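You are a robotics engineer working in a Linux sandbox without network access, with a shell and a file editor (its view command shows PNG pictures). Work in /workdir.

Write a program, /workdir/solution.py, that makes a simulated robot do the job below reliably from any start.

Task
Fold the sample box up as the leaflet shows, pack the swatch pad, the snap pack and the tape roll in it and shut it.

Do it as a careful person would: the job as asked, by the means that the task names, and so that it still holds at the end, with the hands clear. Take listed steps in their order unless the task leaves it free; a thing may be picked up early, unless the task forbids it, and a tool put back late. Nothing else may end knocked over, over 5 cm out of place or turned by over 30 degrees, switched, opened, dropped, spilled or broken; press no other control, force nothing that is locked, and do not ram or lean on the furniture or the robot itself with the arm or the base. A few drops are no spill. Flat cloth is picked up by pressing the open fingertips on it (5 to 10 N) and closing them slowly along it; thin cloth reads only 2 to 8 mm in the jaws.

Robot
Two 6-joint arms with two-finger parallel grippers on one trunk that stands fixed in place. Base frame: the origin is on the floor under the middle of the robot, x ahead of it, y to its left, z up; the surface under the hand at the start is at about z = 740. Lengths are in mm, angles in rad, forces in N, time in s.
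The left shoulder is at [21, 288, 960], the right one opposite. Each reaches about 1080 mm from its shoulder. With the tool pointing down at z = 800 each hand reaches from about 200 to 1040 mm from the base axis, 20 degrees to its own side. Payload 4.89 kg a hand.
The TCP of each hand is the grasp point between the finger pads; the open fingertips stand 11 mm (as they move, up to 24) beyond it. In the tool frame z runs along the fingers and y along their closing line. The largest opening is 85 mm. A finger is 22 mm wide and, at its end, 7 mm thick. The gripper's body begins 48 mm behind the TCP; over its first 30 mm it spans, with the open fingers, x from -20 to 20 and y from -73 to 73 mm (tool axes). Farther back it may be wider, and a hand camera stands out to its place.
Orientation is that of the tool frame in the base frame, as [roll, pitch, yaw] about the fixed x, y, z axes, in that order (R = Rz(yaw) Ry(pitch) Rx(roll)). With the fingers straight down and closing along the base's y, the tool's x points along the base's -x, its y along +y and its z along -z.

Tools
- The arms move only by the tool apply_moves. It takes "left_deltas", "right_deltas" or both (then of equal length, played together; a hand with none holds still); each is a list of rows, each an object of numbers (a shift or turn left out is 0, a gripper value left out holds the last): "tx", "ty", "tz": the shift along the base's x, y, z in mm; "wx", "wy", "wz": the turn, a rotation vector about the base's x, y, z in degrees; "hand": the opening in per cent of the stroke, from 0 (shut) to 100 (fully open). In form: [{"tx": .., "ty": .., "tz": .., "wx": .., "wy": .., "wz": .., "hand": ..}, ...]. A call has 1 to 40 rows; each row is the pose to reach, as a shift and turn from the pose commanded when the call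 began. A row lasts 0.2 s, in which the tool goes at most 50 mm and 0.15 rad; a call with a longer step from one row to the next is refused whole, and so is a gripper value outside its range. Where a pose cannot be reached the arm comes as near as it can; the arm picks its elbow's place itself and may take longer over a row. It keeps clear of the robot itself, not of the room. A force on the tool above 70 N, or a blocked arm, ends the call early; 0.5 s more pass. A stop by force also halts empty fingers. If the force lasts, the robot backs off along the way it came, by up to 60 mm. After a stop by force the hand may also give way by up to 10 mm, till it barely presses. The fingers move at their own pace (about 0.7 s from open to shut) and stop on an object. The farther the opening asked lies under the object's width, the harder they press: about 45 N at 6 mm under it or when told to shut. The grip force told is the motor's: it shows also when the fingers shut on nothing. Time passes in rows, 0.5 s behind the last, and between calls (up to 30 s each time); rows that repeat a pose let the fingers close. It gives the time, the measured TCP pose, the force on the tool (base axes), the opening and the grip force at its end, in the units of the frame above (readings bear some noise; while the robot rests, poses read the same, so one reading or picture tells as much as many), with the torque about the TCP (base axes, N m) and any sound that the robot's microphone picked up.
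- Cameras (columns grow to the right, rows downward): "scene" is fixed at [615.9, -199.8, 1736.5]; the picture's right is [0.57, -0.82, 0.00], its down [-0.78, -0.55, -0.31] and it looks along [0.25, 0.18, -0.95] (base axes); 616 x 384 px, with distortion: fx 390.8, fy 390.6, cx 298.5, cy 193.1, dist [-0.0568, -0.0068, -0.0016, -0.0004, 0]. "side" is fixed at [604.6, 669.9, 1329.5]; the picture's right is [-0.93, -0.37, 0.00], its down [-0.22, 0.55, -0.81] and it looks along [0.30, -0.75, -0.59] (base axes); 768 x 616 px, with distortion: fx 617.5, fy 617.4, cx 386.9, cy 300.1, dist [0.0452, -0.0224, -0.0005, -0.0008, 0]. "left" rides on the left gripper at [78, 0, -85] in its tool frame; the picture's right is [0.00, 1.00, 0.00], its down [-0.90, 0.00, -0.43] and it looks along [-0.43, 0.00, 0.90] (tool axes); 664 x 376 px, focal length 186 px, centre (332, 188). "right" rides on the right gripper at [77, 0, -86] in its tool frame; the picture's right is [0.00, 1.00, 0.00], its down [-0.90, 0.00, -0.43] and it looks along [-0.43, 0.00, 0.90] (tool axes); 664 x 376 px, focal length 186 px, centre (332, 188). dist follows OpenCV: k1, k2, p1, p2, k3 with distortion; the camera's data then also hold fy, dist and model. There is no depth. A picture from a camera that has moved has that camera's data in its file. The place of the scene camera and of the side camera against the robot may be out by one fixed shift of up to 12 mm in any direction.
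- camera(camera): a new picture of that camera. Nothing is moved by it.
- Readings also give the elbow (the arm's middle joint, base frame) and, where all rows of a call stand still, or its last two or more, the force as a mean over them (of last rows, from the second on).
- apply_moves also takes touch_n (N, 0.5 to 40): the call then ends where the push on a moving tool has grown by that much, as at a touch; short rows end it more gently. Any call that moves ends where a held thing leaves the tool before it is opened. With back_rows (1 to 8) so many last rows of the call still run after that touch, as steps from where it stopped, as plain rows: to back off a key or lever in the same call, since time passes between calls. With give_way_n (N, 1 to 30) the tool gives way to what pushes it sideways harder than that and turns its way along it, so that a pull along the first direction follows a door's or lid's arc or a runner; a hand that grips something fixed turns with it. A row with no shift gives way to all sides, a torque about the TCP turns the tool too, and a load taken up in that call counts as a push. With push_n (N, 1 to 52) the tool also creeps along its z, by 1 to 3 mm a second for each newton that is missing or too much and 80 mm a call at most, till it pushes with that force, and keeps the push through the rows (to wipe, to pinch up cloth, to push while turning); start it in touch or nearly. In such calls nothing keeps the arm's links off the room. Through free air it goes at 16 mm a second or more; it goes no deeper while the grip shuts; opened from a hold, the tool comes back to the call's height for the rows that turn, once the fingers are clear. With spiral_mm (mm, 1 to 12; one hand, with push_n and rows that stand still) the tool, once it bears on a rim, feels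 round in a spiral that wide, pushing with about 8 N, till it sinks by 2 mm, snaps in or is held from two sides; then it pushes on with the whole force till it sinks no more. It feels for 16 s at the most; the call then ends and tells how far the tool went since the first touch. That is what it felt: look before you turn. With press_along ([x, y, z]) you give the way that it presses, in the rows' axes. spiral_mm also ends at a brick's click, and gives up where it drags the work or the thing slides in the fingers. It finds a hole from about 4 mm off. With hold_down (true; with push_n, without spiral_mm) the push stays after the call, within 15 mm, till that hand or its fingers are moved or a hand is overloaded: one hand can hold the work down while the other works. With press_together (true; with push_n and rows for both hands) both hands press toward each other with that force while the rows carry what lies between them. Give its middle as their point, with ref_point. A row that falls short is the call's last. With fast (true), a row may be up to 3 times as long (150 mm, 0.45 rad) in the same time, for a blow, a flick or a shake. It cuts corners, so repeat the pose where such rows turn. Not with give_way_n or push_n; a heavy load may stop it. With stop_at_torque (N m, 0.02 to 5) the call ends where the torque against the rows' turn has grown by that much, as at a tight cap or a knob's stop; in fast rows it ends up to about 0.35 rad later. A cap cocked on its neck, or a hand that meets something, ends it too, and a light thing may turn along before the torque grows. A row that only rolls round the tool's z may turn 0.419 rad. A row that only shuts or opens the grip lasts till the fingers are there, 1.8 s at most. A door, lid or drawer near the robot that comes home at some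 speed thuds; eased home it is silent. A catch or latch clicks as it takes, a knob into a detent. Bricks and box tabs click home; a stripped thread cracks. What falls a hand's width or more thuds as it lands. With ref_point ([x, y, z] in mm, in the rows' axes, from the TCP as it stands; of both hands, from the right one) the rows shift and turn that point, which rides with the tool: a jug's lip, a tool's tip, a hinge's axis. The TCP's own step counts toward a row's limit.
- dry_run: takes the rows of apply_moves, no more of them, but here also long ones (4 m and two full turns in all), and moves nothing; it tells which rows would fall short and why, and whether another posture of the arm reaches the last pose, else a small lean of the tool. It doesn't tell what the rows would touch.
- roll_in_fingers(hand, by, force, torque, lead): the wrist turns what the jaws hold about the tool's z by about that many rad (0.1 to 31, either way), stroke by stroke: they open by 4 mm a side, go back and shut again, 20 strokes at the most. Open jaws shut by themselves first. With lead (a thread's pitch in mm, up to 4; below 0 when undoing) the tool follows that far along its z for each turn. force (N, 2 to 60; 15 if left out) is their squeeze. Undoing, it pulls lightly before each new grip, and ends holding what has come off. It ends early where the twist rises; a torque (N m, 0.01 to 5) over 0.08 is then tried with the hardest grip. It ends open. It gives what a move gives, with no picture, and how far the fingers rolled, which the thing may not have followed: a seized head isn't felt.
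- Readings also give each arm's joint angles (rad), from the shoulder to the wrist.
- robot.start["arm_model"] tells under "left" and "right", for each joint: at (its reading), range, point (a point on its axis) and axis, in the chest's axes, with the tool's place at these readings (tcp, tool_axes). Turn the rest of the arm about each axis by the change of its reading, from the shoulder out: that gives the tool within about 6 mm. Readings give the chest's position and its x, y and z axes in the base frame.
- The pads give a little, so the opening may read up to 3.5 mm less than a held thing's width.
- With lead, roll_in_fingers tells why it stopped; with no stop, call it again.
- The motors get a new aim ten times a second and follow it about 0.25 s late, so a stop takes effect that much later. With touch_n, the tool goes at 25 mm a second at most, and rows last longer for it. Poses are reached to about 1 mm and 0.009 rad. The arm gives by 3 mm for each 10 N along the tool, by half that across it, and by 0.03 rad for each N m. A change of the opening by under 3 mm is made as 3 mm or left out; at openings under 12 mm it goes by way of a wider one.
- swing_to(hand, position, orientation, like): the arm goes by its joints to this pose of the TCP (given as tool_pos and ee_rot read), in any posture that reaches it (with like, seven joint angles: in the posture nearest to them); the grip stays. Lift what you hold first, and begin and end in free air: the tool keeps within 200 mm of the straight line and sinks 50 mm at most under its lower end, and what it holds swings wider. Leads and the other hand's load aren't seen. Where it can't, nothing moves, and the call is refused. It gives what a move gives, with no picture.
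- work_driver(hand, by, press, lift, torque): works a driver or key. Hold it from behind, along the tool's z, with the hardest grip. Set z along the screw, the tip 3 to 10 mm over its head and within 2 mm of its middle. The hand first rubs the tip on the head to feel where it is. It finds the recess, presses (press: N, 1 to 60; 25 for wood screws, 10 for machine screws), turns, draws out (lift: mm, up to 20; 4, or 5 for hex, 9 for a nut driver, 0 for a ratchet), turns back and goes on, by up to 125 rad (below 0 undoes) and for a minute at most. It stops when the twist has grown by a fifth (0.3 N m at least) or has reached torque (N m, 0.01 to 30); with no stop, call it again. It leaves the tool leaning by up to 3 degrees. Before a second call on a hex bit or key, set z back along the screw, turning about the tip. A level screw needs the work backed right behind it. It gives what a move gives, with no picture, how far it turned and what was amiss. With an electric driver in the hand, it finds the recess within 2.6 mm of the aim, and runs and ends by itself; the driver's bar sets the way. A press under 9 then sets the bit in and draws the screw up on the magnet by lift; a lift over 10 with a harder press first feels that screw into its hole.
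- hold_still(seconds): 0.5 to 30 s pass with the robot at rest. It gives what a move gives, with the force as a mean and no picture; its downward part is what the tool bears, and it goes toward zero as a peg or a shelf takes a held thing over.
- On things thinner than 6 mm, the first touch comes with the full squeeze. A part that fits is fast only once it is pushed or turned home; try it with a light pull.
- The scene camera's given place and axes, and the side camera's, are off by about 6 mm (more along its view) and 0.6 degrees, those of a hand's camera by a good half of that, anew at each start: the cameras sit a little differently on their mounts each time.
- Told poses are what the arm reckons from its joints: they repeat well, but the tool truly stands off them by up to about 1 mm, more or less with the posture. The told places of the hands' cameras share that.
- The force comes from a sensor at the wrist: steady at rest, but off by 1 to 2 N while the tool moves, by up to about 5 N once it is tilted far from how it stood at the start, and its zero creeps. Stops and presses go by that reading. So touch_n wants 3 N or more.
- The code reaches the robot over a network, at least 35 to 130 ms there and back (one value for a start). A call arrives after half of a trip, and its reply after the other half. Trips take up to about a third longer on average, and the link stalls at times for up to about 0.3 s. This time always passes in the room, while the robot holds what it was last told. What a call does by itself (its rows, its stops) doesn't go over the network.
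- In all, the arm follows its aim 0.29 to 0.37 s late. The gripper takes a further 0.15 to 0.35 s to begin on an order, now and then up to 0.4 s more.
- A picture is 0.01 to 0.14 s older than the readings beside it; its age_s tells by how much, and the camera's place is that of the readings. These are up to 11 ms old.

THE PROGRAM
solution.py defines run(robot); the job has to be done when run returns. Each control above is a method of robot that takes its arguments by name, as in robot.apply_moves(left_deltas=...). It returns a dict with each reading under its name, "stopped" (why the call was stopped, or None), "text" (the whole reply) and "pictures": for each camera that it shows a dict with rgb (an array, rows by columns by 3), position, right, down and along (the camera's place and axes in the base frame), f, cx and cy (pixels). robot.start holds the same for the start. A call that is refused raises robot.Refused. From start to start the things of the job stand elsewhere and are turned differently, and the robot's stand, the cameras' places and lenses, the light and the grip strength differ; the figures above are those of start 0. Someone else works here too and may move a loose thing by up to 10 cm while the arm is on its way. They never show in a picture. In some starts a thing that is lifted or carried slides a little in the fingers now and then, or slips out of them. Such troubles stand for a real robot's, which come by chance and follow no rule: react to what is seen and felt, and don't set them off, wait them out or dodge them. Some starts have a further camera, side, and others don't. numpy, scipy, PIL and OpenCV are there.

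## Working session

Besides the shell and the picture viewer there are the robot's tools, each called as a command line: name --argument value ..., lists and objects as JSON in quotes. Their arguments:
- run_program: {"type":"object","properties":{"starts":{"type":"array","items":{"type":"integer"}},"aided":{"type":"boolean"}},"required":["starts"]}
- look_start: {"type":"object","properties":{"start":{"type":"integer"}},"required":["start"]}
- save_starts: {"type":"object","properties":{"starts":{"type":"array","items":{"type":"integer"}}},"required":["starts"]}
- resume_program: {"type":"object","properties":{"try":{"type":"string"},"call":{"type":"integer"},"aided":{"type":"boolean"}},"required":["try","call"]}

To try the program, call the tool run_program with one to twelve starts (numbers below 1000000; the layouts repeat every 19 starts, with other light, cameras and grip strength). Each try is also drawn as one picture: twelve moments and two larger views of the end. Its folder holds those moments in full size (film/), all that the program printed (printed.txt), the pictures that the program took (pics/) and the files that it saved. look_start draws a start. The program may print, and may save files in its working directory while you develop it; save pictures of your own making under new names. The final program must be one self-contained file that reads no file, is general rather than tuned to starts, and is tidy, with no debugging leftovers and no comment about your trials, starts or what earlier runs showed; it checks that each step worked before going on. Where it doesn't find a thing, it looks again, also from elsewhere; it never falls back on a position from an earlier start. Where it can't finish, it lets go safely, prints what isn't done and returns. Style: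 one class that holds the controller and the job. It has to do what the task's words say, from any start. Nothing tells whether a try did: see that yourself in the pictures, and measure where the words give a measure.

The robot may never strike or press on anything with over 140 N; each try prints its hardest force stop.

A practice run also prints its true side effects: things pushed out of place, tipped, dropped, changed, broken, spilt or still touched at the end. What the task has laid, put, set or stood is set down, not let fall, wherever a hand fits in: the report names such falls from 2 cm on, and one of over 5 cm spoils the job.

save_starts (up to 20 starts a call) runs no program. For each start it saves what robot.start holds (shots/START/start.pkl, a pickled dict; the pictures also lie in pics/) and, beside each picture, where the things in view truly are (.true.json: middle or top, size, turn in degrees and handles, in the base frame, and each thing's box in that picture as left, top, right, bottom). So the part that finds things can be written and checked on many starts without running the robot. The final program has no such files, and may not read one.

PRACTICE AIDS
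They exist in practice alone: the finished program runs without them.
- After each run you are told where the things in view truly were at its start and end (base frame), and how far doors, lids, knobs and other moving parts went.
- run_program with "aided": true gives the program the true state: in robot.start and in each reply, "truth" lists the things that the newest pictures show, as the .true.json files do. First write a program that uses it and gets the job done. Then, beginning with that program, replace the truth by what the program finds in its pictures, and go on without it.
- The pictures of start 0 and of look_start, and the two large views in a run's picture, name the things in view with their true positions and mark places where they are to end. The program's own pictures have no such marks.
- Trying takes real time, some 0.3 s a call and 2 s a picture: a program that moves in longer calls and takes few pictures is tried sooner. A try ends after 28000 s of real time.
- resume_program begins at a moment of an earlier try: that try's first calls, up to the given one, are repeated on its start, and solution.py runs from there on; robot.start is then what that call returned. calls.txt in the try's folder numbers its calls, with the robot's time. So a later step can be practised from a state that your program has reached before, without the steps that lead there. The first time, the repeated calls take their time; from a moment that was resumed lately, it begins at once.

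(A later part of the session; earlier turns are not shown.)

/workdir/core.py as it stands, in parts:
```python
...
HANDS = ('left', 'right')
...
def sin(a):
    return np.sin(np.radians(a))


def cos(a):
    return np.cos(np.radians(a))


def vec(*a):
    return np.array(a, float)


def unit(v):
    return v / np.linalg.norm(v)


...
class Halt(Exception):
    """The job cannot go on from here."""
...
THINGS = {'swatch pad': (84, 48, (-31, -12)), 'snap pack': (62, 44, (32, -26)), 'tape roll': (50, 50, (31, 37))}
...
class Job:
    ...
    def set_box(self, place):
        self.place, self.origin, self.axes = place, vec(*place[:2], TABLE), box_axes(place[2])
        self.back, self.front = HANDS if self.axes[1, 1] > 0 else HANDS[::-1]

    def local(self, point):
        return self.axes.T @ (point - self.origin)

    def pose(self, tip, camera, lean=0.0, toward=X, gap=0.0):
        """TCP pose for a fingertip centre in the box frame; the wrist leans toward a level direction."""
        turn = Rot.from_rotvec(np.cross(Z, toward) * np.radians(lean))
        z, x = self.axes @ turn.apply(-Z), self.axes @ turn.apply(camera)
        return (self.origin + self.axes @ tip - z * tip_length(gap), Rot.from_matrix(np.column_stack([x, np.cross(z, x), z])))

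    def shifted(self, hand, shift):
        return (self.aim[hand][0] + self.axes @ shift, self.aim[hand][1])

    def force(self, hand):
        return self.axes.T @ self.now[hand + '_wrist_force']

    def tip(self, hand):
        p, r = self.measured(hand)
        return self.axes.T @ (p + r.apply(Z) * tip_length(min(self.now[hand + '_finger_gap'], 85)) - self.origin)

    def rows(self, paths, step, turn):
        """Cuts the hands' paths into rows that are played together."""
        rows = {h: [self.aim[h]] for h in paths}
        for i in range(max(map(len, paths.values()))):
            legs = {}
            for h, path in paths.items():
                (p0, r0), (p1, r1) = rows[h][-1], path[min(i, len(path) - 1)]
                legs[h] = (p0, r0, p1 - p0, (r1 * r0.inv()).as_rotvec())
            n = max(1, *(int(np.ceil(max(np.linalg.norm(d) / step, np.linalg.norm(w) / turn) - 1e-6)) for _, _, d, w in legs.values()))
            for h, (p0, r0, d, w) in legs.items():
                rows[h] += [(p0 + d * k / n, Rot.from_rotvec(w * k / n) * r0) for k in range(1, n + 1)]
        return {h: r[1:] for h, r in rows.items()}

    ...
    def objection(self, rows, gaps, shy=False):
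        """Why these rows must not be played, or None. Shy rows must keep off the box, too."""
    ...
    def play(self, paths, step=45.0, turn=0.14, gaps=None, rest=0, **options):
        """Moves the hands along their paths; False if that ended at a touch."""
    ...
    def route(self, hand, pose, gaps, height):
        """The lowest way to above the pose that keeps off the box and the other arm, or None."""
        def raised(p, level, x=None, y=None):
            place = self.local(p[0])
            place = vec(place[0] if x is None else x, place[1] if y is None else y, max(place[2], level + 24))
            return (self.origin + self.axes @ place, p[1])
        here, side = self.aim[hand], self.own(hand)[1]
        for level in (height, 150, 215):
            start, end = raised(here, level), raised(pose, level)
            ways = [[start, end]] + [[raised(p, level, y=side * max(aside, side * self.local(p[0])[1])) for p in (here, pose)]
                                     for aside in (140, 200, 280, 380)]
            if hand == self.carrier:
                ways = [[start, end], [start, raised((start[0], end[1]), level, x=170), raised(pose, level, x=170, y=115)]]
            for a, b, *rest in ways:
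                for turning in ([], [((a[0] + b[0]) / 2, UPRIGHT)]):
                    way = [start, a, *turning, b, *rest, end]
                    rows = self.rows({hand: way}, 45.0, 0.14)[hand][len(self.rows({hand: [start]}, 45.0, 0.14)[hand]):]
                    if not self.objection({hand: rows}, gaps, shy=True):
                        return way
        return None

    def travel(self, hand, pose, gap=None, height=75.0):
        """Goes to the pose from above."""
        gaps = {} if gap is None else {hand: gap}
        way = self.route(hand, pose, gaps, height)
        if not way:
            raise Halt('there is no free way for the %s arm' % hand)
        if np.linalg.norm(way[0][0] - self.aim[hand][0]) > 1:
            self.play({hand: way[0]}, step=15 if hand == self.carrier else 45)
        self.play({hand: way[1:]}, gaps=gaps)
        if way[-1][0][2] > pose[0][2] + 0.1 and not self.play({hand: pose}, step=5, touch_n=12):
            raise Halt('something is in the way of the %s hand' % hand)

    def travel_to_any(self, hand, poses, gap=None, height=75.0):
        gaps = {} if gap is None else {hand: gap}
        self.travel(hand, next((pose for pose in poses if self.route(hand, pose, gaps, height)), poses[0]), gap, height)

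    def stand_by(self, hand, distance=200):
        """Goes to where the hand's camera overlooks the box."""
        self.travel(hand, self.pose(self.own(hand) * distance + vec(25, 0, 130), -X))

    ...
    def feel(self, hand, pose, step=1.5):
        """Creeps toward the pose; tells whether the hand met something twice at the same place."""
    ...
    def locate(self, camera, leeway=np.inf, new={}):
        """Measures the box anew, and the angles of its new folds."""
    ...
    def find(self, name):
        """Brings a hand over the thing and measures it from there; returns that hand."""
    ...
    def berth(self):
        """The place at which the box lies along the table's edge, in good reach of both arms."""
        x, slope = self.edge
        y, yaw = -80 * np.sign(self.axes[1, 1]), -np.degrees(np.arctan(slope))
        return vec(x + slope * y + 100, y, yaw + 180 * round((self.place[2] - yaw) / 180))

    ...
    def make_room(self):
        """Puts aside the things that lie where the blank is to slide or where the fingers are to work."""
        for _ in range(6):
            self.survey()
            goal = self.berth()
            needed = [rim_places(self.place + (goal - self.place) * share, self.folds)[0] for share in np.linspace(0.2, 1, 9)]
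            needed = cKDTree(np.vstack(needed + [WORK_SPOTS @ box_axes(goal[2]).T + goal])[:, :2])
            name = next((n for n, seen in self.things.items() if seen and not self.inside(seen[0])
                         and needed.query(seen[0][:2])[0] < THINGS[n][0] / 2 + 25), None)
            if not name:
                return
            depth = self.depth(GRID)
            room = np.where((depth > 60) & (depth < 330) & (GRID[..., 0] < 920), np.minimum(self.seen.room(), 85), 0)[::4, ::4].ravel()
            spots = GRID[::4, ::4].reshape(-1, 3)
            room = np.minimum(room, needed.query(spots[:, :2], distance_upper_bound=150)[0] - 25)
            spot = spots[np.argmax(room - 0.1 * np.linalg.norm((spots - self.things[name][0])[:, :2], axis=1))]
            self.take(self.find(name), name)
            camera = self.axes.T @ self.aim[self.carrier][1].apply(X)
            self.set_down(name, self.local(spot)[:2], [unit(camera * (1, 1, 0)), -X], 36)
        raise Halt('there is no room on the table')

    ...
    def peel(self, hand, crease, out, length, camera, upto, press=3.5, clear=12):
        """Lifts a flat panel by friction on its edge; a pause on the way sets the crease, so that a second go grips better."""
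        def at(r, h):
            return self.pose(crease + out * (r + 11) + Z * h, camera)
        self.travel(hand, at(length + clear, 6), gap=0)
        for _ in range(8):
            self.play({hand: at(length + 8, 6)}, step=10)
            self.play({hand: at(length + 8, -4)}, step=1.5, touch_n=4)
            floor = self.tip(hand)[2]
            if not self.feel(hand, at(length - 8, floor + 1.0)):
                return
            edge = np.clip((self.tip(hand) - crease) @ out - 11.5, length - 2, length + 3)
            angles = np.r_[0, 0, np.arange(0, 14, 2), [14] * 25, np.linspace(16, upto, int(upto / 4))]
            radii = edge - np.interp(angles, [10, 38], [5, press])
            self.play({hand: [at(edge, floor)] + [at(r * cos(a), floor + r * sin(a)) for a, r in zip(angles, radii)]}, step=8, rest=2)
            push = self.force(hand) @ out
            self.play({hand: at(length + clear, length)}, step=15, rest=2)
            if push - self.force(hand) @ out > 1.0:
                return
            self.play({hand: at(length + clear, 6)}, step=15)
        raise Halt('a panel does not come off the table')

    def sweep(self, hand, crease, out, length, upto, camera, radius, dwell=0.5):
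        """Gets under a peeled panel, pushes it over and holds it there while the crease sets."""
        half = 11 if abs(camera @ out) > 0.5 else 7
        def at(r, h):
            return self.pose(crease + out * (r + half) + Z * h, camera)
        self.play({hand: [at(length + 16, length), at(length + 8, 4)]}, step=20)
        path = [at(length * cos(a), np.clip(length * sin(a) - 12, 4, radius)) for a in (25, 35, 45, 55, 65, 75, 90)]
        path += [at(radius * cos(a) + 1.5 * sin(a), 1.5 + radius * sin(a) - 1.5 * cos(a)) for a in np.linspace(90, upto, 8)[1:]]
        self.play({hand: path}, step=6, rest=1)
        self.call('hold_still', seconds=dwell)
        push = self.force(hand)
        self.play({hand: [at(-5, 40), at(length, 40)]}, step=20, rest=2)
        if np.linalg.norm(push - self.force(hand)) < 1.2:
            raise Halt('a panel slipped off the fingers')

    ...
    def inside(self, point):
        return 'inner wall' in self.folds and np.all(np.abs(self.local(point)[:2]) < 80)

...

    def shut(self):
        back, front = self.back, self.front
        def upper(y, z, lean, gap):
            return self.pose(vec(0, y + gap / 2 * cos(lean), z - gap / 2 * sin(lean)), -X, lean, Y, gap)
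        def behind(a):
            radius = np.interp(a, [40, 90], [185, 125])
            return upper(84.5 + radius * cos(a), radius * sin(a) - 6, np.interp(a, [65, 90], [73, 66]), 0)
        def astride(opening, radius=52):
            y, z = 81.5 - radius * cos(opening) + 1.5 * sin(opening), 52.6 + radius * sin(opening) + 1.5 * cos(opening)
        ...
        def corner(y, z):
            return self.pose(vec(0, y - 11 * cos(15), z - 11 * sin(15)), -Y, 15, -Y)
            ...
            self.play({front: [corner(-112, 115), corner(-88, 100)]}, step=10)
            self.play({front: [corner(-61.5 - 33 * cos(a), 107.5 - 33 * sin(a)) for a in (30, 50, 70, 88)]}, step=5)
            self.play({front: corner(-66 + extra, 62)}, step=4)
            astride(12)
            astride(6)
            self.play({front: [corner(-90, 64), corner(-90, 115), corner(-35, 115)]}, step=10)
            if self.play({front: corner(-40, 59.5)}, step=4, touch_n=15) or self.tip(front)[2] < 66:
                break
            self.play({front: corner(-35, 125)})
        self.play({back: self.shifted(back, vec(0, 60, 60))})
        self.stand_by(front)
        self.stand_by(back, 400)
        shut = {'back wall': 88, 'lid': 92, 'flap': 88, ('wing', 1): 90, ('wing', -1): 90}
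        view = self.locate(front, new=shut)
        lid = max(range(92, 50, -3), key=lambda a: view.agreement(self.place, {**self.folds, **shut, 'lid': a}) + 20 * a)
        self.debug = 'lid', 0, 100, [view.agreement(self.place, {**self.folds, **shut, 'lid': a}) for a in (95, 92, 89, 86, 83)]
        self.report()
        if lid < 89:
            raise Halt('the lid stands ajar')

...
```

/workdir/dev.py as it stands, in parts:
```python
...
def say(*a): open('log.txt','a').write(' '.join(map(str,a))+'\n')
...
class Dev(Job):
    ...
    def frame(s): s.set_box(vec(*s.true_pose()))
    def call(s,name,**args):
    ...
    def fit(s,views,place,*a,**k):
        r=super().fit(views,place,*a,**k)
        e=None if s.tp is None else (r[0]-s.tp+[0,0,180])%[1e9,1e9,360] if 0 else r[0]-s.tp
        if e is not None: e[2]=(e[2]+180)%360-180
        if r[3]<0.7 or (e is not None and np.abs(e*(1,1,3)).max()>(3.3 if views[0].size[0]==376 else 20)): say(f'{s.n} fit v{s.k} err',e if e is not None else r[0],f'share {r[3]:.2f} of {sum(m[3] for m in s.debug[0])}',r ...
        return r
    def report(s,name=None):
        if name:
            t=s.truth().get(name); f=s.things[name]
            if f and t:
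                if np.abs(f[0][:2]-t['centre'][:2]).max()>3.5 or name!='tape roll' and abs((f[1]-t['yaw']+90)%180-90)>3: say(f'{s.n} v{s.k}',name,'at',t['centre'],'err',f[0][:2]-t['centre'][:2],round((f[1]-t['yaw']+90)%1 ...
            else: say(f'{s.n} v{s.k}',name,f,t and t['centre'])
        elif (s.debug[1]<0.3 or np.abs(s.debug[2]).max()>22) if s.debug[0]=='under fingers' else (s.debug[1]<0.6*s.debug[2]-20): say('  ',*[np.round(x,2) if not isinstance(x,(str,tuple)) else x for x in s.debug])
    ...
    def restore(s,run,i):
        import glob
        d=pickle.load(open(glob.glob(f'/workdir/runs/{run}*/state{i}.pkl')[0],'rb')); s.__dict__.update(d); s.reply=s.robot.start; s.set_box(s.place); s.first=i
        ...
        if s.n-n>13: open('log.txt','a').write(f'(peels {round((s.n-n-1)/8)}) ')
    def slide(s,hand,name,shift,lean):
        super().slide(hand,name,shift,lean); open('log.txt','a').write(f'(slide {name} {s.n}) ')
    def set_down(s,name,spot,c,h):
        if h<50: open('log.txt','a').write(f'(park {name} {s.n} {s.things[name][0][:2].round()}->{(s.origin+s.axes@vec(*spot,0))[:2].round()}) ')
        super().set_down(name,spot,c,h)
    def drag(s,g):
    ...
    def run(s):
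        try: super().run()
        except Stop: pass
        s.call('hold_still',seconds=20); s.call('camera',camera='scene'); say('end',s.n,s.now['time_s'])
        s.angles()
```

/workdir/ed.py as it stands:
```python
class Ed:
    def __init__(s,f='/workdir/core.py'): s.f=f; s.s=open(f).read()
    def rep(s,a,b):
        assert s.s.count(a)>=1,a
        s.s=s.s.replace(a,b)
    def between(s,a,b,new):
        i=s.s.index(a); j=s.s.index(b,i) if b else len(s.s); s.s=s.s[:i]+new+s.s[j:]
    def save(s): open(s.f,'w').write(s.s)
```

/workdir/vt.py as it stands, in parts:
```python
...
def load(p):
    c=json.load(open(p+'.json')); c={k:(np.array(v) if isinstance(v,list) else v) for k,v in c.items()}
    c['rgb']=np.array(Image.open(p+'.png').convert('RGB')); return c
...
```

View /workdir/v/a.png

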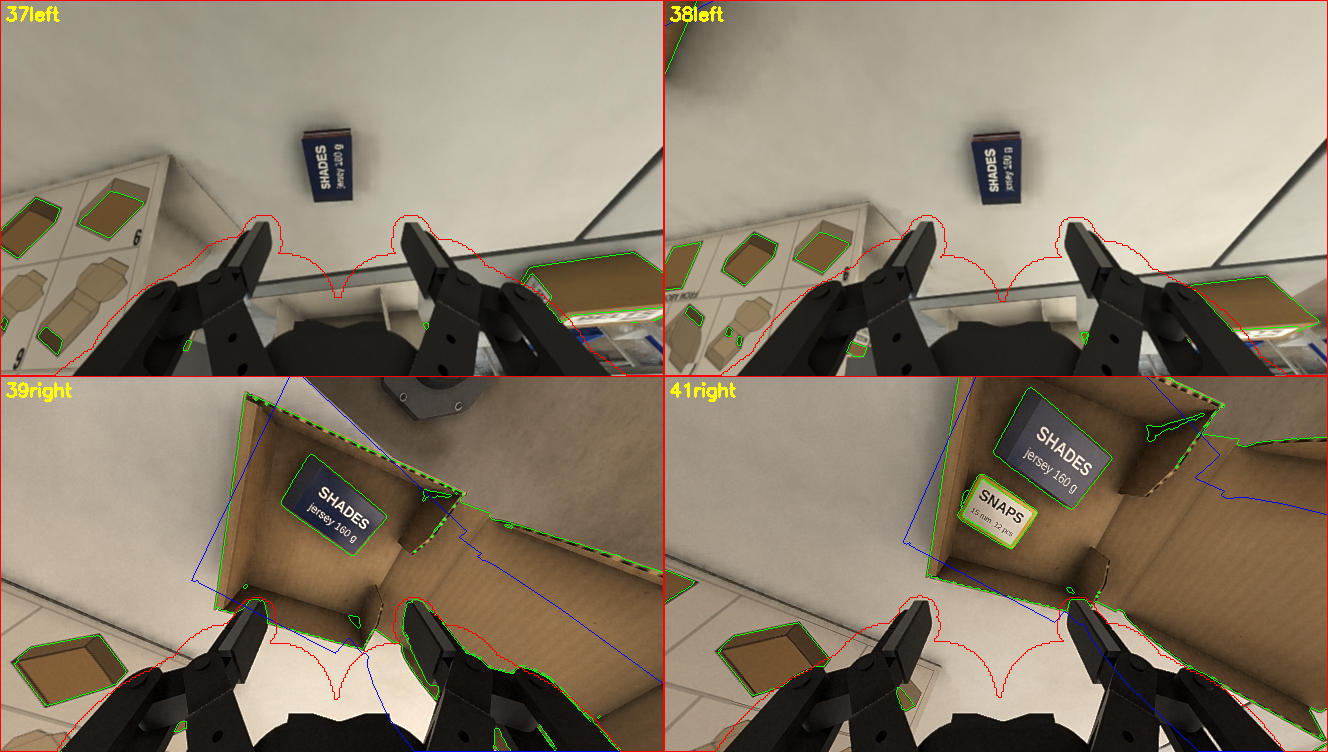

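```bash
cd /workdir && ./FL 104 166 055_start7 | grep -v "hold\|came" | sed 's/ STOP touch/ T/; s/ clear=[0-9]*//' | paste - - ; echo; ./FL 104 120 055_start4 | sed 's/ STOP touch/ T/; s/ clear=[0-9]*//'| paste - -; echo; ./FL 296 309 055_start6 | sed 's/ STOP touch/ T/; s/ clear=[0-9]*//'| paste - -;  echo; ./FL 308 322 055_start2 | sed 's/ STOP touch/ T/; s/ clear=[0-9]*//'| paste - -
```

```text
106 R[160 -9 74]F[0 0 0] box(1,2,0.1)	107 R[160 -9 6]F[0 0 0] box(1,2,0.1)
108 R[156 -9 5]F[0 0 0] box(1,2,0.1)	109 R[156 -9 0]F[0 0 1] box(1,2,0.1) T
110 R[149 -8 1]F[2 0 0] box(1,2,0.1) T	111 R[149 -8 1]F[2 0 0] box(1,2,0.1) T
112 R[138 -8 23]F[0 0 0] box(1,2,-0.2)	113 R[125 -8 39]F[1 0 0] box(1,2,-0.2)
114 R[159 -8 50]F[0 0 0] box(1,2,-0.2)	115 R[160 -8 6]F[0 0 1] box(1,2,-0.2)
116 R[155 -8 6]F[0 0 0] box(1,2,-0.2)	117 R[155 -8 0]F[1 0 1] box(1,2,-0.3) T
118 R[149 -8 0]F[3 0 1] box(1,2,-0.3) T	119 R[149 -8 0]F[4 0 1] box(1,2,-0.3) T
120 R[139 -9 23]F[0 0 0]	121 R[125 -8 40]F[0 0 0]
122 R[159 -8 50]F[0 0 0]	123 R[159 -8 6]F[0 0 0]
124 R[155 -8 6]F[1 0 0]	125 R[155 -8 0]F[2 0 2] T
126 R[149 -8 1]F[3 1 1] T	127 R[149 -8 1]F[3 0 0] T
128 R[138 -8 23]F[1 0 0]	129 R[125 -8 39]F[0 0 0]
130 R[159 -8 50]F[0 0 0]	131 R[159 -8 6]F[0 0 0]
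132 R[155 -8 6]F[1 0 0]	133 R[155 -8 0]F[1 0 2] T
134 R[149 -8 1]F[3 0 0] T	135 R[149 -8 1]F[3 0 0] T
136 R[138 -8 22]F[1 0 0]	137 R[124 -8 39]F[0 0 0]
138 R[158 -8 49]F[0 0 0]	139 R[159 -8 6]F[0 0 0] box(1,1,-0.8)
140 R[155 -8 5]F[1 0 0]	141 R[155 -8 0]F[0 -1 2] T
142 R[149 -8 1]F[3 0 0] T	143 R[149 -8 0]F[3 0 0] T
144 R[138 -8 22]F[0 0 0] box(0,1,-0.8)	145 R[124 -8 39]F[0 0 0] box(1,1,-0.8)
146 R[159 -8 50]F[0 0 0] box(1,1,-0.8)	147 R[159 -8 6]F[1 0 0] box(1,1,-0.8)
148 R[155 -8 6]F[0 0 0] box(1,1,-0.8)	149 R[155 -8 0]F[1 0 2] box(1,1,-0.9) T
150 R[149 -8 0]F[3 0 0] box(1,1,-0.9) T	151 R[149 -8 0]F[1 -1 0] box(1,1,-0.9) T
152 R[138 -8 23]F[0 0 0] box(0,1,-0.8)	153 R[125 -8 39]F[1 0 0] box(1,1,-0.9)
154 R[159 -8 50]F[0 0 0] box(1,1,-0.9)	155 R[159 -7 6]F[0 0 0] box(1,1,-0.9)
156 R[156 -7 7]F[0 0 0] box(1,1,-0.9)	157 R[156 -7 0]F[0 -1 2] box(1,1,-0.9) T
158 R[149 -8 1]F[3 0 0] box(1,1,-0.9) T	159 R[149 -8 1]F[3 -1 0] box(1,1,-0.9) T
160 R[143 -8 24]F[13 2 2] box(0,1,-1.0) Rs=28	161 R[127 -8 41]F[7 0 4] box(0,1,-1.0) Rs=56
162 R[159 -8 50]F[0 0 0] box(0,1,-1.0) Rs=26	163 R[151 -8 4]F[0 0 1] box(0,1,-1.0)
164 R[67 -8 26]F[6 -1 4] box(0,1,-1.0) Rs=138 Rfe=-5 Rbe=-5	166 R[143 -8 39]F[0 0 0] box(0,1,-1.0) Rs=82 Rfe=-1 Rbe=-1

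104 hold box(1,2,-0.1)	105 cameright box(1,2,-0.1)
106 R[159 -9 75]F[0 0 0] box(0,2,-0.1)	107 R[159 -9 6]F[0 0 0]
108 R[156 -9 7]F[0 0 1]	109 R[155 -9 0]F[1 0 1] T
110 R[149 -9 1]F[2 0 1] T	111 R[149 -9 1]F[4 0 0] T
112 R[138 -8 22]F[0 0 0] Rs=2	113 R[124 -8 39]F[0 0 0]
114 R[159 -8 49]F[-1 0 0]	115 R[151 -8 3]F[0 0 0]
116 R[64 -8 23]F[1 0 1]	117 hold
118 R[143 -9 39]F[-1 0 0]	119 R[144 -8 74]F[0 0 0]
120 R[24 -200 130]F[0 0 0]	

296 cameleft	297 L[144 224 76]F[0 0 0]
298 L[144 224 7]F[0 0 0]	299 L[140 224 7]F[0 0 0]
300 L[140 224 0]F[0 0 1] T	301 L[136 224 0]F[2 0 0] T
302 L[136 224 0]F[3 -1 0] T	303 L[126 224 19]F[0 0 0]
304 L[115 224 31]F[0 0 0]	305 L[145 224 40]F[-1 0 0]
306 L[137 224 4]F[0 0 0]	307 L[63 224 13]F[0 0 0]
308 hold	309 L[129 225 40]F[-1 -1 0]

308 hold	309 cameleft
310 L[0 351 76]F[2 0 0]	311 L[0 351 6]F[1 0 0]
312 L[0 347 6]F[1 0 0]	313 L[0 347 0]F[0 1 2] T
314 L[-1 338 0]F[2 2 0] T	315 L[0 338 0]F[1 2 0] T
316 L[0 329 18]F[1 0 -1] Flap=5	317 L[0 318 31]F[1 1 0]
318 L[0 350 42]F[1 -1 0]	319 L[0 346 4]F[1 1 1]
320 L[0 287 30]F[1 0 0] Flap=6	321 hold
322 L[0 338 40]F[2 0 0]	
```

```bash
cd /workdir && cat > solution.py <<'E'
import sys; sys.path.insert(0,'/workdir')
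from dev import *
def run(robot):
    s=Dev(robot); s.quiet=True; s.fine=1; s.restore('055_start7',2); s.frame()
    hand=s.front; crease=vec(86.5,-8,0); out=X; length=50
    for sink,pre,lean in [(0,5,0),(0,5,0),(1.5,5,0),(1.5,5,0),(1.5,7,0),(1.5,3.5,0),(1.5,5,2),(1.5,5,-2),(1.5,5,-5)]:
        def at(r,h): return s.pose(crease+out*(r+11)+Z*h,-X,lean,X)
        s.play({hand: at(length + 8, 6)}, step=10)
        s.play({hand: at(length + 8, -4)}, step=1.5, touch_n=4)
        floor = s.tip(hand)[2]
        s.feel(hand, at(length - 8, floor + 1.0))
        edge = np.clip((s.tip(hand) - crease) @ out - 11.5, length - 2, length + 3)
        t=f'{sink} {pre} {lean} floor {floor:.1f} edge {edge:.1f}'
        s.play({hand:[at(edge,floor-sink)]+[at(edge-pre,floor-sink)]*3},step=8)
        def rep(): return f' | z{s.tip(hand)[2]:.1f} F{s.force(hand)[[0,2]]} a{s.ang["Rs"]:.1f}'
        t+=rep()
        r=edge-pre
        s.play({hand:[at(r*cos(a),floor+r*sin(a)) for a in (0,2,4,6)]},step=8); t+=rep()
        s.play({hand:[at(r*cos(a),floor+r*sin(a)) for a in (8,10,12)]},step=8); t+=rep()
        s.call('hold_still',seconds=3); t+=rep()
        s.play({hand:[at(length+8,10)]},step=8); say(t)
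E
```

```text
(no output)
```

resume_program --try "055_start7" --call 107 --aided true

```text
start 7: the program ran to its end; ended at 385 s after 81 calls; force stops 0; side effects: trim box is still touched; picture: runs/056_start7/film.png
truly, at the start (base frame, mm): sample box middle [724.0, -302.0, 741.0], turned -10.0 degrees; swatch pad middle [989.0, 81.0, 749.0], turned 164.0 degrees; sample box inside top [724.0, -300.0, 743.0], turned -10.0 degrees; snap pack middle [579.0, -532.0, 749.0], turned 160.0 degrees; tape roll middle [749.0, -585.0, 750.0], turned -145.0 degrees; sample box left lid wing middle [659.0, -75.0, 741.0], turned to 0.0 degrees (shut 90.0, open 0.0); sample box left front ear middle [596.0, -389.0, 741.0], turned to -0.0 degrees (shut 90.0, open 0.0); sample box left back ear middle [631.0, -178.0, 741.0], turned to 0.0 degrees (shut 90.0, open 0.0); sample box lid flap middle [775.0, 1.0, 741.0], turned to 0.0 degrees (shut 90.0, open 0.0); sample box lid middle [759.0, -95.0, 741.0], turned to 0.0 degrees (shut 90.0, open 0.0); sample box left side middle [613.0, -283.0, 741.0], turned to 0.0 degrees (shut 90.0, open 0.0); sample box inner wall middle [696.0, -464.0, 741.0], turned to -0.0 degrees (shut 90.0, open 0.0); sample box wall top middle [701.0, -436.0, 741.0], turned to -0.0 degrees (shut 90.0, open 0.0); sample box back wall middle [742.0, -196.0, 741.0], turned to -0.0 degrees (shut 90.0, open 0.0); sample box front wall middle [706.0, -408.0, 741.0], turned to -0.0 degrees (shut 90.0, open 0.0); sample box right lid wing middle [860.0, -109.0, 741.0], turned to 0.0 degrees (shut 90.0, open 0.0)
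truly, at the end (base frame, mm): sample box middle [637.0, -80.0, 741.0], turned -5.0 degrees; swatch pad middle [989.0, 81.0, 749.0], turned 164.0 degrees; sample box inside top [638.0, -78.0, 743.0], turned -5.0 degrees; snap pack middle [579.0, -532.0, 749.0], turned 160.0 degrees; tape roll middle [749.0, -585.0, 750.0], turned -145.0 degrees; sample box left side middle [548.0, -72.0, 767.0], turned to 81.9 degrees (shut 90.0, open 0.0); sample box right side middle [749.0, -90.0, 742.0], turned to 0.0 degrees (shut 90.0, open 0.0); sample box left back ear middle [557.0, 34.0, 767.0], turned to -0.7 degrees (shut 90.0, open 0.0); sample box right front ear middle [739.0, -197.0, 742.0], turned to 0.0 degrees (shut 90.0, open 0.0); sample box back wall middle [647.0, 27.0, 741.0], turned to 0.0 degrees (shut 90.0, open 0.0); sample box left front ear middle [538.0, -179.0, 767.0], turned to -0.7 degrees (shut 90.0, open 0.0); sample box front wall middle [628.0, -187.0, 742.0], turned to 0.0 degrees (shut 90.0, open 0.0); sample box right back ear middle [759.0, 16.0, 742.0], turned to 0.0 degrees (shut 90.0, open 0.0); sample box wall top middle [625.0, -216.0, 742.0], turned to -0.0 degrees (shut 90.0, open 0.0); sample box inner wall middle [623.0, -244.0, 742.0], turned to -0.0 degrees (shut 90.0, open 0.0); sample box lid middle [656.0, 128.0, 742.0], turned to -0.0 degrees (shut 90.0, open 0.0)
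truly, parts that move: sample box left lid wing turns from 90 (shut) to 0 (open) degrees: 0 at the start, 0 to 0.1 on the way, 0.1 at the end; sample box left front ear turns from 90 (shut) to 0 (open) degrees: -0 at the start, -7.1 to -0 on the way, -0.7 at the end; sample box left back ear turns from 90 (shut) to 0 (open) degrees: 0 at the start, -7 to 0 on the way, -0.7 at the end; sample box lid flap turns from 90 (shut) to 0 (open) degrees: 0 at the start, 0 to 0.1 on the way, 0.1 at the end; sample box lid turns from 90 (shut) to 0 (open) degrees: 0 at the start, 0 to 0 on the way, -0 at the end; sample box left side turns from 90 (shut) to 0 (open) degrees: 0 at the start, 0 to 138 on the way, 81.9 at the end; sample box inner wall turns from 90 (shut) to 0 (open) degrees: -0 at the start, -0 to -0 on the way, -0 at the end; sample box wall top turns from 90 (shut) to 0 (open) degrees: -0 at the start, -0 to -0 on the way, -0 at the end
```

```bash
cd /workdir && ./L
```

```text
=== 056_start7
0 5 0 floor 0.0 edge 50.4 | z1.6 F[17.   0.1] a1.6 | z5.8 F[14.6 -0.5] a6.2 | z10.6 F[15.  -1.1] a11.8 | z10.6 F[14.9 -0.6] a11.9
0 5 0 floor 0.2 edge 50.2 | z1.5 F[16.3 -0.1] a0.5 | z5.7 F[16.2 -0.2] a5.3 | z10.7 F[15.3 -1.2] a11.2 | z10.8 F[14.8 -0.9] a11.2
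1.5 5 0 floor -0.1 edge 49.8 | z0.0 F[16.5  2.2] a0.0 | z5.0 F[14.9 -0.9] a5.4 | z10.1 F[14.7 -0.9] a11.4 | z10.1 F[14.2 -0.4] a11.4
1.5 5 0 floor 0.0 edge 49.8 | z0.0 F[17.5  1.1] a-0.0 | z5.5 F[16.3 -0.3] a5.9 | z10.5 F[16.3 -1.2] a11.8 | z10.6 F[15.6 -0.9] a11.8
1.5 7 0 floor 0.2 edge 49.6 | z0.3 F[21.9  0. ] a0.0 | z6.0 F[21.2 -0.3] a6.7 | z10.6 F[18.6 -0.1] a11.9 | z10.6 F[17.9  0. ] a11.9
1.5 3.5 0 floor 0.0 edge 48.9 | z-0.1 F[10.8  2.7] a0.1 | z4.1 F[11.8 -0.7] a4.6 | z9.5 F[12.6 -0.6] a10.9 | z9.4 F[12.4 -0.6] a10.8
1.5 5 2 floor 0.4 edge 49.1 | z0.3 F[16.5  1. ] a-0.0 | z5.8 F[15.4  0.4] a6.4 | z10.1 F[14.5 -0.8] a10.8 | z10.1 F[14.2 -0.8] a10.8
1.5 5 -2 floor 0.2 edge 49.1 | z0.5 F[16.4  1.3] a0.0 | z5.8 F[17.6 -0.7] a6.2 | z9.9 F[17.1 -0.9] a10.9 | z10.0 F[16.7 -0.9] a11.0
1.5 5 -5 floor 0.7 edge 49.4 | z1.1 F[13.6  1.8] a-0.0 | z6.1 F[15.2 -0.9] a5.8 | z10.6 F[14.9 -1. ] a10.7 | z10.7 F[14.4 -1.1] a10.8
```

```bash
cd /workdir && python3 - <<'E'
import glob,re
R={}
for f in sorted(glob.glob('runs/05[245]*/full.txt')):
    L=open(f).read().split('\n')
    for i,l in enumerate(L[:-2]):
        m=re.search(r' (Ls|Rs|WT|FW|Rw|Lw|Flap)=(\d+)',l); n=m and re.search(r' %s=(\d+)'%m.group(1),L[i+1])
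        if n and 45<int(m.group(2))<80 and int(n.group(2))<40 and 'Lid' not in l:
            F=[list(map(int,re.search(r'[LR]\[[^]]*\]F\[([^]]*)\]',x).group(1).split())) for x in (l,L[i+1])]
            R.setdefault(m.group(1),[]).append(max(abs(F[0][k]-F[1][k]) for k in (0,1)))
for k,v in R.items(): print(k,v)
E
```

```text
Traceback (most recent call last):
  File "<stdin>", line 7, in <module>
IndexError: no such group
```

```bash
cd /workdir && cat > t14.py <<'E'
import glob,re,sys
R={}
for f in sorted(glob.glob(f'runs/{sys.argv[1]}*/full.txt')):
    L=open(f).read().split('\n')
    for i,l in enumerate(L[:-3]):
        m=re.search(r' (Ls|Rs|WT|FW|Rw|Lw|Flap)=(\d+)',l)
        if not m or 'Lid' in l: continue
        j=2 if 'hold' in L[i+1] else 1
        n=re.search(r' %s=(\d+)'%m.group(1),L[i+j])
        if n and 45<int(m.group(2)) and int(n.group(1))<int(m.group(2))-25:
            F=[list(map(int,re.search(r'[LR]\[[^]]*\]F\[([^]]*)\]',x).group(1).split())) for x in (l,L[i+j])]
            R.setdefault((m.group(1),'peel' if j==1 else 'sweep'),[]).append(max(abs(F[0][k]-F[1][k]) for k in range(j+1)))
for k,v in R.items(): print(k,v)
E
python3 t14.py '05[245]'
```

```text
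Traceback (most recent call last):
  File "/workdir/t14.py", line 11, in <module>
    F=[list(map(int,re.search(r'[LR]\[[^]]*\]F\[([^]]*)\]',x).group(1).split())) for x in (l,L[i+j])]
                    ^^^^^^^^^^^^^^^^^^^^^^^^^^^^^^^^^^^^^^^^^^^^^^^
AttributeError: 'NoneType' object has no attribute 'group'
```

```bash
cd /workdir && sed -i "s/if not m or 'Lid' in l: continue/if not m or 'Lid' in l or 'hold' in l or 'came' in l: continue/" t14.py && python3 t14.py '05[245]'
```

```text
('Ls', 'peel') [7, 8, 5, 7, 6, 8, 8, 8, 9, 7, 8]
('Ls', 'sweep') [8, 7, 7, 6, 7, 7, 7, 6, 6, 6, 6]
('Rs', 'peel') [10, 9, 8, 8, 9, 8, 7, 8, 9, 8, 7]
('Rs', 'sweep') [8, 8, 6, 7, 6, 8, 8, 7, 6, 7, 6]
('WT', 'peel') [6, 7, 3, 5, 3, 6, 5, 6, 6, 5, 7, 5, 3, 6]
('WT', 'sweep') [7, 5, 6, 6, 6, 6, 6, 5, 6, 6, 6]
('Rw', 'peel') [9, 10, 8, 8, 10, 8, 8, 9, 7, 8, 8]
('Rw', 'sweep') [5, 5, 4, 3, 4, 4, 3, 4, 5, 5, 5]
('Lw', 'peel') [9, 8, 8, 7, 9, 9, 9, 9, 8, 7, 7]
('Lw', 'sweep') [6, 5, 4, 4, 4, 4, 4, 5, 4, 4, 4]
('Flap', 'peel') [14, 12, 6, 9, 12, 6, 6, 11, 10, 6, 6]
('Flap', 'sweep') [4, 5, 4, 5, 4, 4, 3, 4, 4, 3, 5]
```

```bash
cd /workdir; cat mock.py; python3 -c "
import pickle
L=pickle.load(open('layouts.pkl','rb'))
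print(type(L)); 
for k in (L if isinstance(L,list) else L.items()): print(k); break"
```

```text
import numpy as np, pickle, core
from core import *
np.set_printoptions(precision=1, suppress=True, linewidth=200)
class Mock:
    class Refused(Exception): pass
    def __init__(s,n=0):
        s.start=pickle.load(open(f'/workdir/shots/{n}/start.pkl','rb')); s.now={k:v for k,v in s.start.items() if k not in('pictures','arm_model')}
        s.arms={h:Arm(s.start['arm_model'][h],np.array(s.start['chest position'])) for h in HANDS}; s.t=0; s.calls=0
    def apply_moves(s,**a):
        o=dict(s.now); s.calls+=1
        for h in HANDS:
            if h+'_deltas' not in a: continue
            p0=np.array(o[h+'_tool_pos']); r0=Rot.from_euler('xyz',o[h+'_ee_rot']); q7=np.array(o[h+'_joint angles']); q=q7[s.arms[h].used]
            for r in a[h+'_deltas']:
                p=p0+[r['tx'],r['ty'],r['tz']]; R=Rot.from_rotvec([r['wx'],r['wy'],r['wz']],degrees=True)*r0
                q=s.arms[h].solve((p,R),q)
                if 'hand' in r: o[h+'_finger_gap']=r['hand']*.85
            q7[s.arms[h].used]=q; o[h+'_joint angles']=q7; o[h+'_tool_pos']=p; o[h+'_ee_rot']=R.as_euler('xyz'); n=len(a[h+'_deltas'])
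        s.t+=n*.2+.6; s.now=o; return o
class MJob(Job):
    worst=99
    def objection(s,rows,gaps):
        r=super().objection(rows,gaps); return r
    def call(s,name,**a):
        s.worst=min(s.worst,s.least); return super().call(name,**a)
    def pair(s,poses,gaps={}):
        b={}
        for h in HANDS:
            A=s.arms[h]; q=A.at.copy()
            rows=Job.rows(s,{h:[(poses[h][0],UPRIGHT),poses[h]]},45,.14)[h]
            q=np.array(s.now[h+'_joint angles'])[A.used]
            for r in rows:
                q=A.solve(r,q)
                if q is None: return 'reach '+h
            b[h]=A.spheres(q,gaps.get(h,0))
        a,c=b['left'],b['right']; D=np.linalg.norm(a[:,None,:3]-c[None,:,:3],axis=2)-a[:,None,3]-c[None,:,3]
        i,j=np.unravel_index(D.argmin(),D.shape); f=lambda p:(s.axes.T@(p[:3]-s.origin)).round()
        return round(D.min()),int(i),f(a[i]),int(j),f(c[j])
<class 'list'>
{'true': array([780.6600576 , -57.7276659 ,  17.91391801]), 'edge': (np.float64(598.7348307794363), np.float64(-0.005999999999999783)), 'bias': array([7.26516922, 4.97014327, 0.79030204]), 'things': {'swatch pad': (array([1035.,  188.,  759.]), -120.0), 'snap pack': (array([ 742., -346.,  759.]), -94.0), 'tape roll': (array([ 896., -335.,  759.]), -147.0)}, 'seen': {'swatch pad': (array([1037.10375977,  194.64302063,  759.        ]), 61.189208984375), 'snap pack': (array([ 752., -341.,  759.]), 90.0), 'tape roll': (array([ 906., -329.,  759.]), 180.0)}}
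```

```bash
cd /workdir && python3 - <<'E'
from ed import Ed
e=Ed()
e.between("            angles = np.r_[0, 0, np.arange(0, 14, 2)","            self.play({hand: at(length + clear, 6)}, step=15)",'''            angles = np.r_[np.arange(0, 14, 2), [14] * 20, np.linspace(16, upto, int(upto / 4))]
            radii = edge - np.interp(angles, [10, 38], [5, press])
            path = [at(edge, floor - 2)] * 2 + [at(edge - 5, floor - 2)] * 4
            self.play({hand: path + [at(r * cos(a), floor + r * sin(a)) for a, r in zip(angles, radii)]}, step=8, rest=2)
            push = self.force(hand) @ out
            self.play({hand: at(length + clear, length)}, step=15, rest=2)
            if push - self.force(hand) @ out > 1.2 + press / 2:
                return
''')
e.rep("np.linalg.norm(push - self.force(hand)) < 1.2","np.linalg.norm(push - self.force(hand)) < 2")
e.between("    def slide(","    def shut(",'''    def slide(self, hand, name, shift):
        """Slides a thing under a fingertip; the hand leans as far as its reach demands."""
        spot, angle = self.things[name]
        home = self.home(hand, spot)
        def at(share, h):
            tip = self.local(spot) + shift * share + 7 * (sin(lean) * Z - cos(lean) * home * (lean > 0)) + Z * h
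            return self.pose(tip, np.cross(home, Z) if lean else home, lean, home)
        for lean in range(0, 41, 5):
            way = self.route(hand, at(0, 12), {}, 130)
            if way and (self.inside(spot) or not self.objection(self.rows({hand: way + [at(0, 0), at(1, 0)]}), {}, shy=True)):
                break
        else:
            raise Halt('the %s is out of reach' % name)
        self.travel(hand, at(0, 12), gap=0, height=45)
        self.feel(hand, at(0, -10))
        depth = self.aim[hand][0][2] - at(0, 0)[0][2] - 2.5
        self.play({hand: [at(0, depth), at(0, depth), at(1, depth), at(1, depth), at(1, 50)]}, step=8)
        self.things[name] = (spot + self.axes @ shift, angle)

    def take(self, hand, name):
        """Grips the thing by its long sides, after drawing it nearer if it lies too far off."""
        length, width, _ = THINGS[name]
        for again in range(6):
            hand = self.find(name) if again else hand
            spot, angle = self.things[name]
            home = self.home(hand, spot)
            turns = angle + np.arange(0, 360, 180 if length > width else 30)
            cameras = sorted((self.axes.T @ vec(cos(a), sin(a), 0) for a in turns), key=lambda camera: -camera @ home)
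            grips = [self.pose(self.local(spot) - Z * 14, camera, gap=width) for camera in cameras]
            grip = next((grip for grip in grips if self.approachable(hand, [grip])), None)
            if not grip:
                self.slide(hand, name, 70 * home)
                continue
            self.travel(hand, grip, gap=width + 22, height=40)
            self.play({}, gaps={hand: width - 6}, rest=2)
            if width - 4.5 < self.now[hand + '_finger_gap'] < width + 5:
                self.carrier = hand
                return
            self.play({}, gaps={hand: 85})
        raise Halt('the %s cannot be gripped' % name)

    def carry(self, name, spot, cameras, height):
        """Brings what is held above a spot, turning it as little as the given directions of the camera allow."""
        hand = self.carrier
        poses = [self.pose(vec(*spot, height), camera, gap=THINGS[name][1]) for camera in cameras]
        self.travel_to_any(hand, sorted(poses, key=lambda pose: (pose[1] * self.aim[hand][1].inv()).magnitude()), height=height)
        self.things[name] = (self.origin + self.axes @ vec(*spot, 19), 0)

    def release(self):
        """Lowers what is carried till it touches, and lets go of it."""
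        hand = self.carrier
        self.feel(hand, self.shifted(hand, Z * (2 - self.tip(hand)[2])), step=4)
        self.carrier = None
        self.play({}, gaps={hand: self.now[hand + '_finger_gap'] + 10}, rest=2)
        self.play({hand: self.shifted(hand, 70 * Z)}, step=15)

    def pack(self, name):
        slot = THINGS[name][2]
        for _ in range(5):
            hand = self.find(name)
            spot = self.things[name][0]
            miss = vec(*slot, 19) - self.local(spot)
            if np.linalg.norm(miss) < 10:
                return
            if self.inside(spot):
                self.slide(hand, name, miss)
            else:
                self.take(hand, name)
                self.carry(name, slot, (Y, -Y), 68)
                self.locate(self.carrier)
                self.carry(name, slot, (Y, -Y), 68)
                self.release()
        raise Halt('the %s does not come to lie in the box' % name)

''')
e.rep('''            way = self.route(hand, at(0, 12), {}, 130)
            if way and (self.inside(spot) or not self.objection(self.rows({hand: way + [at(0, 0), at(1, 0)]}), {}, shy=True)):
''','''            if self.inside(spot) or self.approachable(hand, [at(0, 0), at(1, 0)]):
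''')
e.rep('''    def travel(self, hand, pose, gap=None''','''    def approachable(self, hand, path):
        """Whether the hand can come down to this path and follow it, off the box and with reach to spare."""
        way = self.route(hand, path[0], {}, 130)
        return bool(way) and not self.objection(self.rows({hand: way + path}), {}, shy=True)

    def travel(self, hand, pose, gap=None''')
e.rep("def rows(self, paths, step, turn):","def rows(self, paths, step=45.0, turn=0.14):")
e.rep("self.rows({hand: way}, 45.0, 0.14)[hand][len(self.rows({hand: [start]}, 45.0, 0.14)[hand]):]","self.rows({hand: way})[hand][len(self.rows({hand: [start]})[hand]):]")
e.rep("            self.set_down(name, self.local(spot)[:2], [unit(camera * (1, 1, 0)), -X], 36)\n","            self.carry(name, self.local(spot)[:2], [unit(camera * (1, 1, 0)), -X], 36)\n            self.release()\n")
e.rep("            self.play({front: corner(-35, 125)})\n","            self.play({front: corner(-35, 125)})\n        else:\n            raise Halt('the flap does not go in')\n")
e.save()
d=Ed('/workdir/dev.py')
d.rep("def slide(s,hand,name,shift,lean):\n        super().slide(hand,name,shift,lean)","def slide(s,hand,name,shift):\n        super().slide(hand,name,shift)")
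d.rep("def set_down(","def carry("); d.rep("super().set_down(","super().carry(")
d.rep("if r[3]<0.7 or","if s.carrier: open('log.txt','a').write(f'[{e} {r[3]:.2f}]'.replace('  ',' '))\n        elif r[3]<0.62 or")
d.rep("    def report(s,name=None):\n","    def report(s,name=None):\n        if not name and s.debug[0]=='lid': return\n")
d.save()
E
```

```text
(no output)
```

```bash
cd /workdir && python3 - <<'E'
from ed import Ed
e=Ed()
e.rep('''                self.slide(hand, name, 70 * home)
''','''                x, y, _ = self.local(spot)
                self.slide(hand, name, 70 * home if x > 170 or not -170 < y < 300 else -40 * Y if y < -85 else 40 * X)
''')
e.rep("after drawing it nearer if it lies too far off.","after sliding it if it lies too far off or too close to the box.")
e.save()
E
cat > t15.py <<'E'
from mock import *
import copy
L=pickle.load(open('layouts.pkl','rb'))
class M(Mock):
    def hold_still(s,**a): return s.now
    def apply_moves(s,**a):
        o=super().apply_moves(**a); o['stopped']=None
        for h in HANDS:
            if h+'_deltas' in a and s.w and abs(o[h+'_finger_gap']-(s.w-6))<.1: o[h+'_finger_gap']=s.w
        return o
class J(Job):
    def report(s,*a): pass
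    def view(s,c):
        class V:
            def thing(v,n,near=None): return s.things[n]
        return V()
    def locate(s,*a,**k): pass
    def slide(s,*a): s.slid+=1; super().slide(*a)
F={('side',1):90,('side',-1):90,'front wall':90,'wall top':90,'inner wall':90,'back wall':37,'flap':56,('wing',1):90,('wing',-1):90,**{('ear',a,b):90 for a in(1,-1) for b in (1,-1)}}
rng=np.random.default_rng(1)
for i,l in enumerate(L):
  for n in THINGS:
    for k in range(3):
        r=M(i); r.w=THINGS[n][1]; j=J(r); j.edge=l['edge']; j.set_box(l['true']); j.set_box(j.berth()); j.folds=F; j.slid=0
        p,a=l['things'][n]; d=rng.uniform(0,360); p=p+(k>0)*100*vec(cos(d),sin(d),0)
        lp=j.local(p)
        if j.depth(p)<30 or abs(lp[0])<125 and -125<lp[1]<200: continue
        j.things={n:(p,a)}
        try:
            j.stand_by(j.front); j.stand_by(j.back,400); j.pack(n)
            if j.slid>2: print(i,n,k,p[:2],'slid',j.slid)
        except Halt as e:
            import traceback
            print(i,n,k,p[:2],lp[:2],j.slid,e,[(x.name) for x in traceback.extract_tb(e.__traceback__)[2:]],flush=True)
E
time python3 t15.py
```

```text
0 swatch pad 1 [1130.2  157.4] [432.4 234.8] 0 there is no free way for the left arm ['find', 'travel_to_any', 'travel']
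0 swatch pad 2 [1096.7  266.7] [399.6 344.3] 3 the swatch pad is out of reach ['take', 'slide', 'slide']
1 tape roll 0 [ 927. -413.] [ 245.3 -343.6] 1 the tape roll is out of reach ['take', 'slide', 'slide']
1 tape roll 1 [ 993.6 -338.4] [ 314.9 -271.8] 2 the tape roll is out of reach ['take', 'slide', 'slide']
3 tape roll 2 [1116.8 -324.7] slid 3
4 tape roll 1 [ 922.7 -357.2] [ 294.  -283.7] 1 the tape roll is out of reach ['take', 'slide', 'slide']
5 tape roll 1 [ 947.9 -115.7] [317.3 -23.6] 2 the tape roll is out of reach ['take', 'slide', 'slide']
7 swatch pad 1 [1040.2   -4.9] slid 3
8 swatch pad 1 [808.6 188.7] [ 91.7 264.4] 1 the swatch pad is out of reach ['take', 'slide', 'slide']
10 swatch pad 1 [965.4 498.1] [271.9 598.5] 1 the swatch pad is out of reach ['take', 'slide', 'slide']
11 tape roll 1 [ 906.7 -253.1] [ 210.1 -200.9] 1 the tape roll is out of reach ['take', 'slide', 'slide']
12 swatch pad 0 [936.  82.] [255.7 -33.2] 2 the swatch pad is out of reach ['take', 'slide', 'slide']
12 swatch pad 2 [931.7 181.9] [ 239.3 -131.9] 1 the swatch pad is out of reach ['take', 'slide', 'slide']
15 swatch pad 2 [925.9 356.6] [287.8 415.4] 1 the swatch pad is out of reach ['take', 'slide', 'slide']
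17 tape roll 2 [1036.7 -430.8] [ 312.1 -366.9] 2 the tape roll is out of reach ['take', 'slide', 'slide']
real	5m44.663s
user	5m43.640s
sys	0m0.180s
```

```bash
cd /workdir && python3 - <<'E'
from ed import Ed
e=Ed()
e.between("        way = self.route(hand, path[0], {}, 130)","\n    def travel(",'''        point, turn = path[0]
        beyond = (point + 70 * Z - 15 * self.axes @ self.home(hand, point), turn)
        way = self.route(hand, path[0], {}, 40)
        return bool(way) and not self.objection(self.rows({hand: way + [beyond, way[-1]] + path}), {}, shy=True)
''')
e.rep('''        gaps = {} if gap is None else {hand: gap}
        self.travel(hand, next((pose for pose in poses if self.route(hand, pose, gaps, height)), poses[0]), gap, height)''','''        self.travel(hand, next((pose for pose in poses if self.approachable(hand, [pose])), poses[0]), gap, height)''')
e.rep("((-45, 0), (-5, 0), (15, 15), (35, 30))","((-45, 0), (-5, 0), (15, 15), (35, 30), (100, 35))")
e.save()
E
time python3 t15.py
```

```text
0 swatch pad 1 [1130.2  157.4] [432.4 234.8] 1 the swatch pad is out of reach ['take', 'slide', 'slide']
0 swatch pad 2 [1096.7  266.7] slid 3
3 tape roll 2 [1116.8 -324.7] [ 399.4 -242.3] 1 the tape roll is out of reach ['take', 'slide', 'slide']
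7 swatch pad 0 [989.  81.] [342.  186.8] 1 the swatch pad is out of reach ['take', 'slide', 'slide']
7 swatch pad 1 [1040.2   -4.9] [399.5 104.9] 1 the swatch pad is out of reach ['take', 'slide', 'slide']
8 swatch pad 0 [897. 142.] [177.7 213.4] 0 there is no free way for the left arm ['find', 'travel_to_any', 'travel']
8 swatch pad 1 [808.6 188.7] [ 91.7 264.4] 1 the swatch pad is out of reach ['take', 'slide', 'slide']
real	5m17.176s
user	5m17.156s
sys	0m0.119s
```

```bash
cd /workdir && python3 - <<'E'
s=open('t15.py').read()
s=s[:s.index('rng=')]
exec(s)
class K(J):
    def approachable(s,hand,path):
        point, turn = path[0]
        beyond = (point + 70 * Z - 15 * s.axes @ s.home(hand, point), turn)
        way = s.route(hand, path[0], {}, 40)
        print(len(path),round(np.degrees(np.arccos(-turn.apply(Z)[2]))),bool(way),way and [(s.objection(s.rows({hand: w}), {}, shy=True) or '')[:9] for w in (way[:1],way,way+[beyond],way+path[:1],way+path)])
        return super().approachable(hand,path)
for i in (7,8):
    l=L[i]; n='swatch pad'
    r=M(i); r.w=THINGS[n][1]; j=K(r); j.edge=l['edge']; j.set_box(l['true']); j.set_box(j.berth()); j.folds=F; j.slid=0; j.things=dict(l['things'])
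    try: j.stand_by(j.front); j.stand_by(j.back,400); j.pack(n)
    except Halt as e: print(e)
E
```

```text
1 0 False None
1 0 False None
1 15 True ['', '', 'a pose is', '', '']
1 30 True ['', '', '', '', '']
1 0 False None
1 0 False None
2 0 False None
2 5 False None
2 10 False None
2 15 False None
2 20 True ['', '', 'a pose is', '', '']
2 25 True ['', '', '', '', 'the box i']
2 30 True ['', '', '', '', 'the box i']
2 35 True ['', '', '', 'the box i', 'the box i']
2 40 True ['', '', '', 'the box i', 'the box i']
the swatch pad is out of reach
1 0 False None
1 0 True ['', '', 'a pose is', '', '']
1 15 True ['', '', '', 'the box i', 'the box i']
1 30 True ['', '', '', 'the box i', 'the box i']
1 35 True ['', '', '', 'the box i', 'the box i']
there is no free way for the left arm
```

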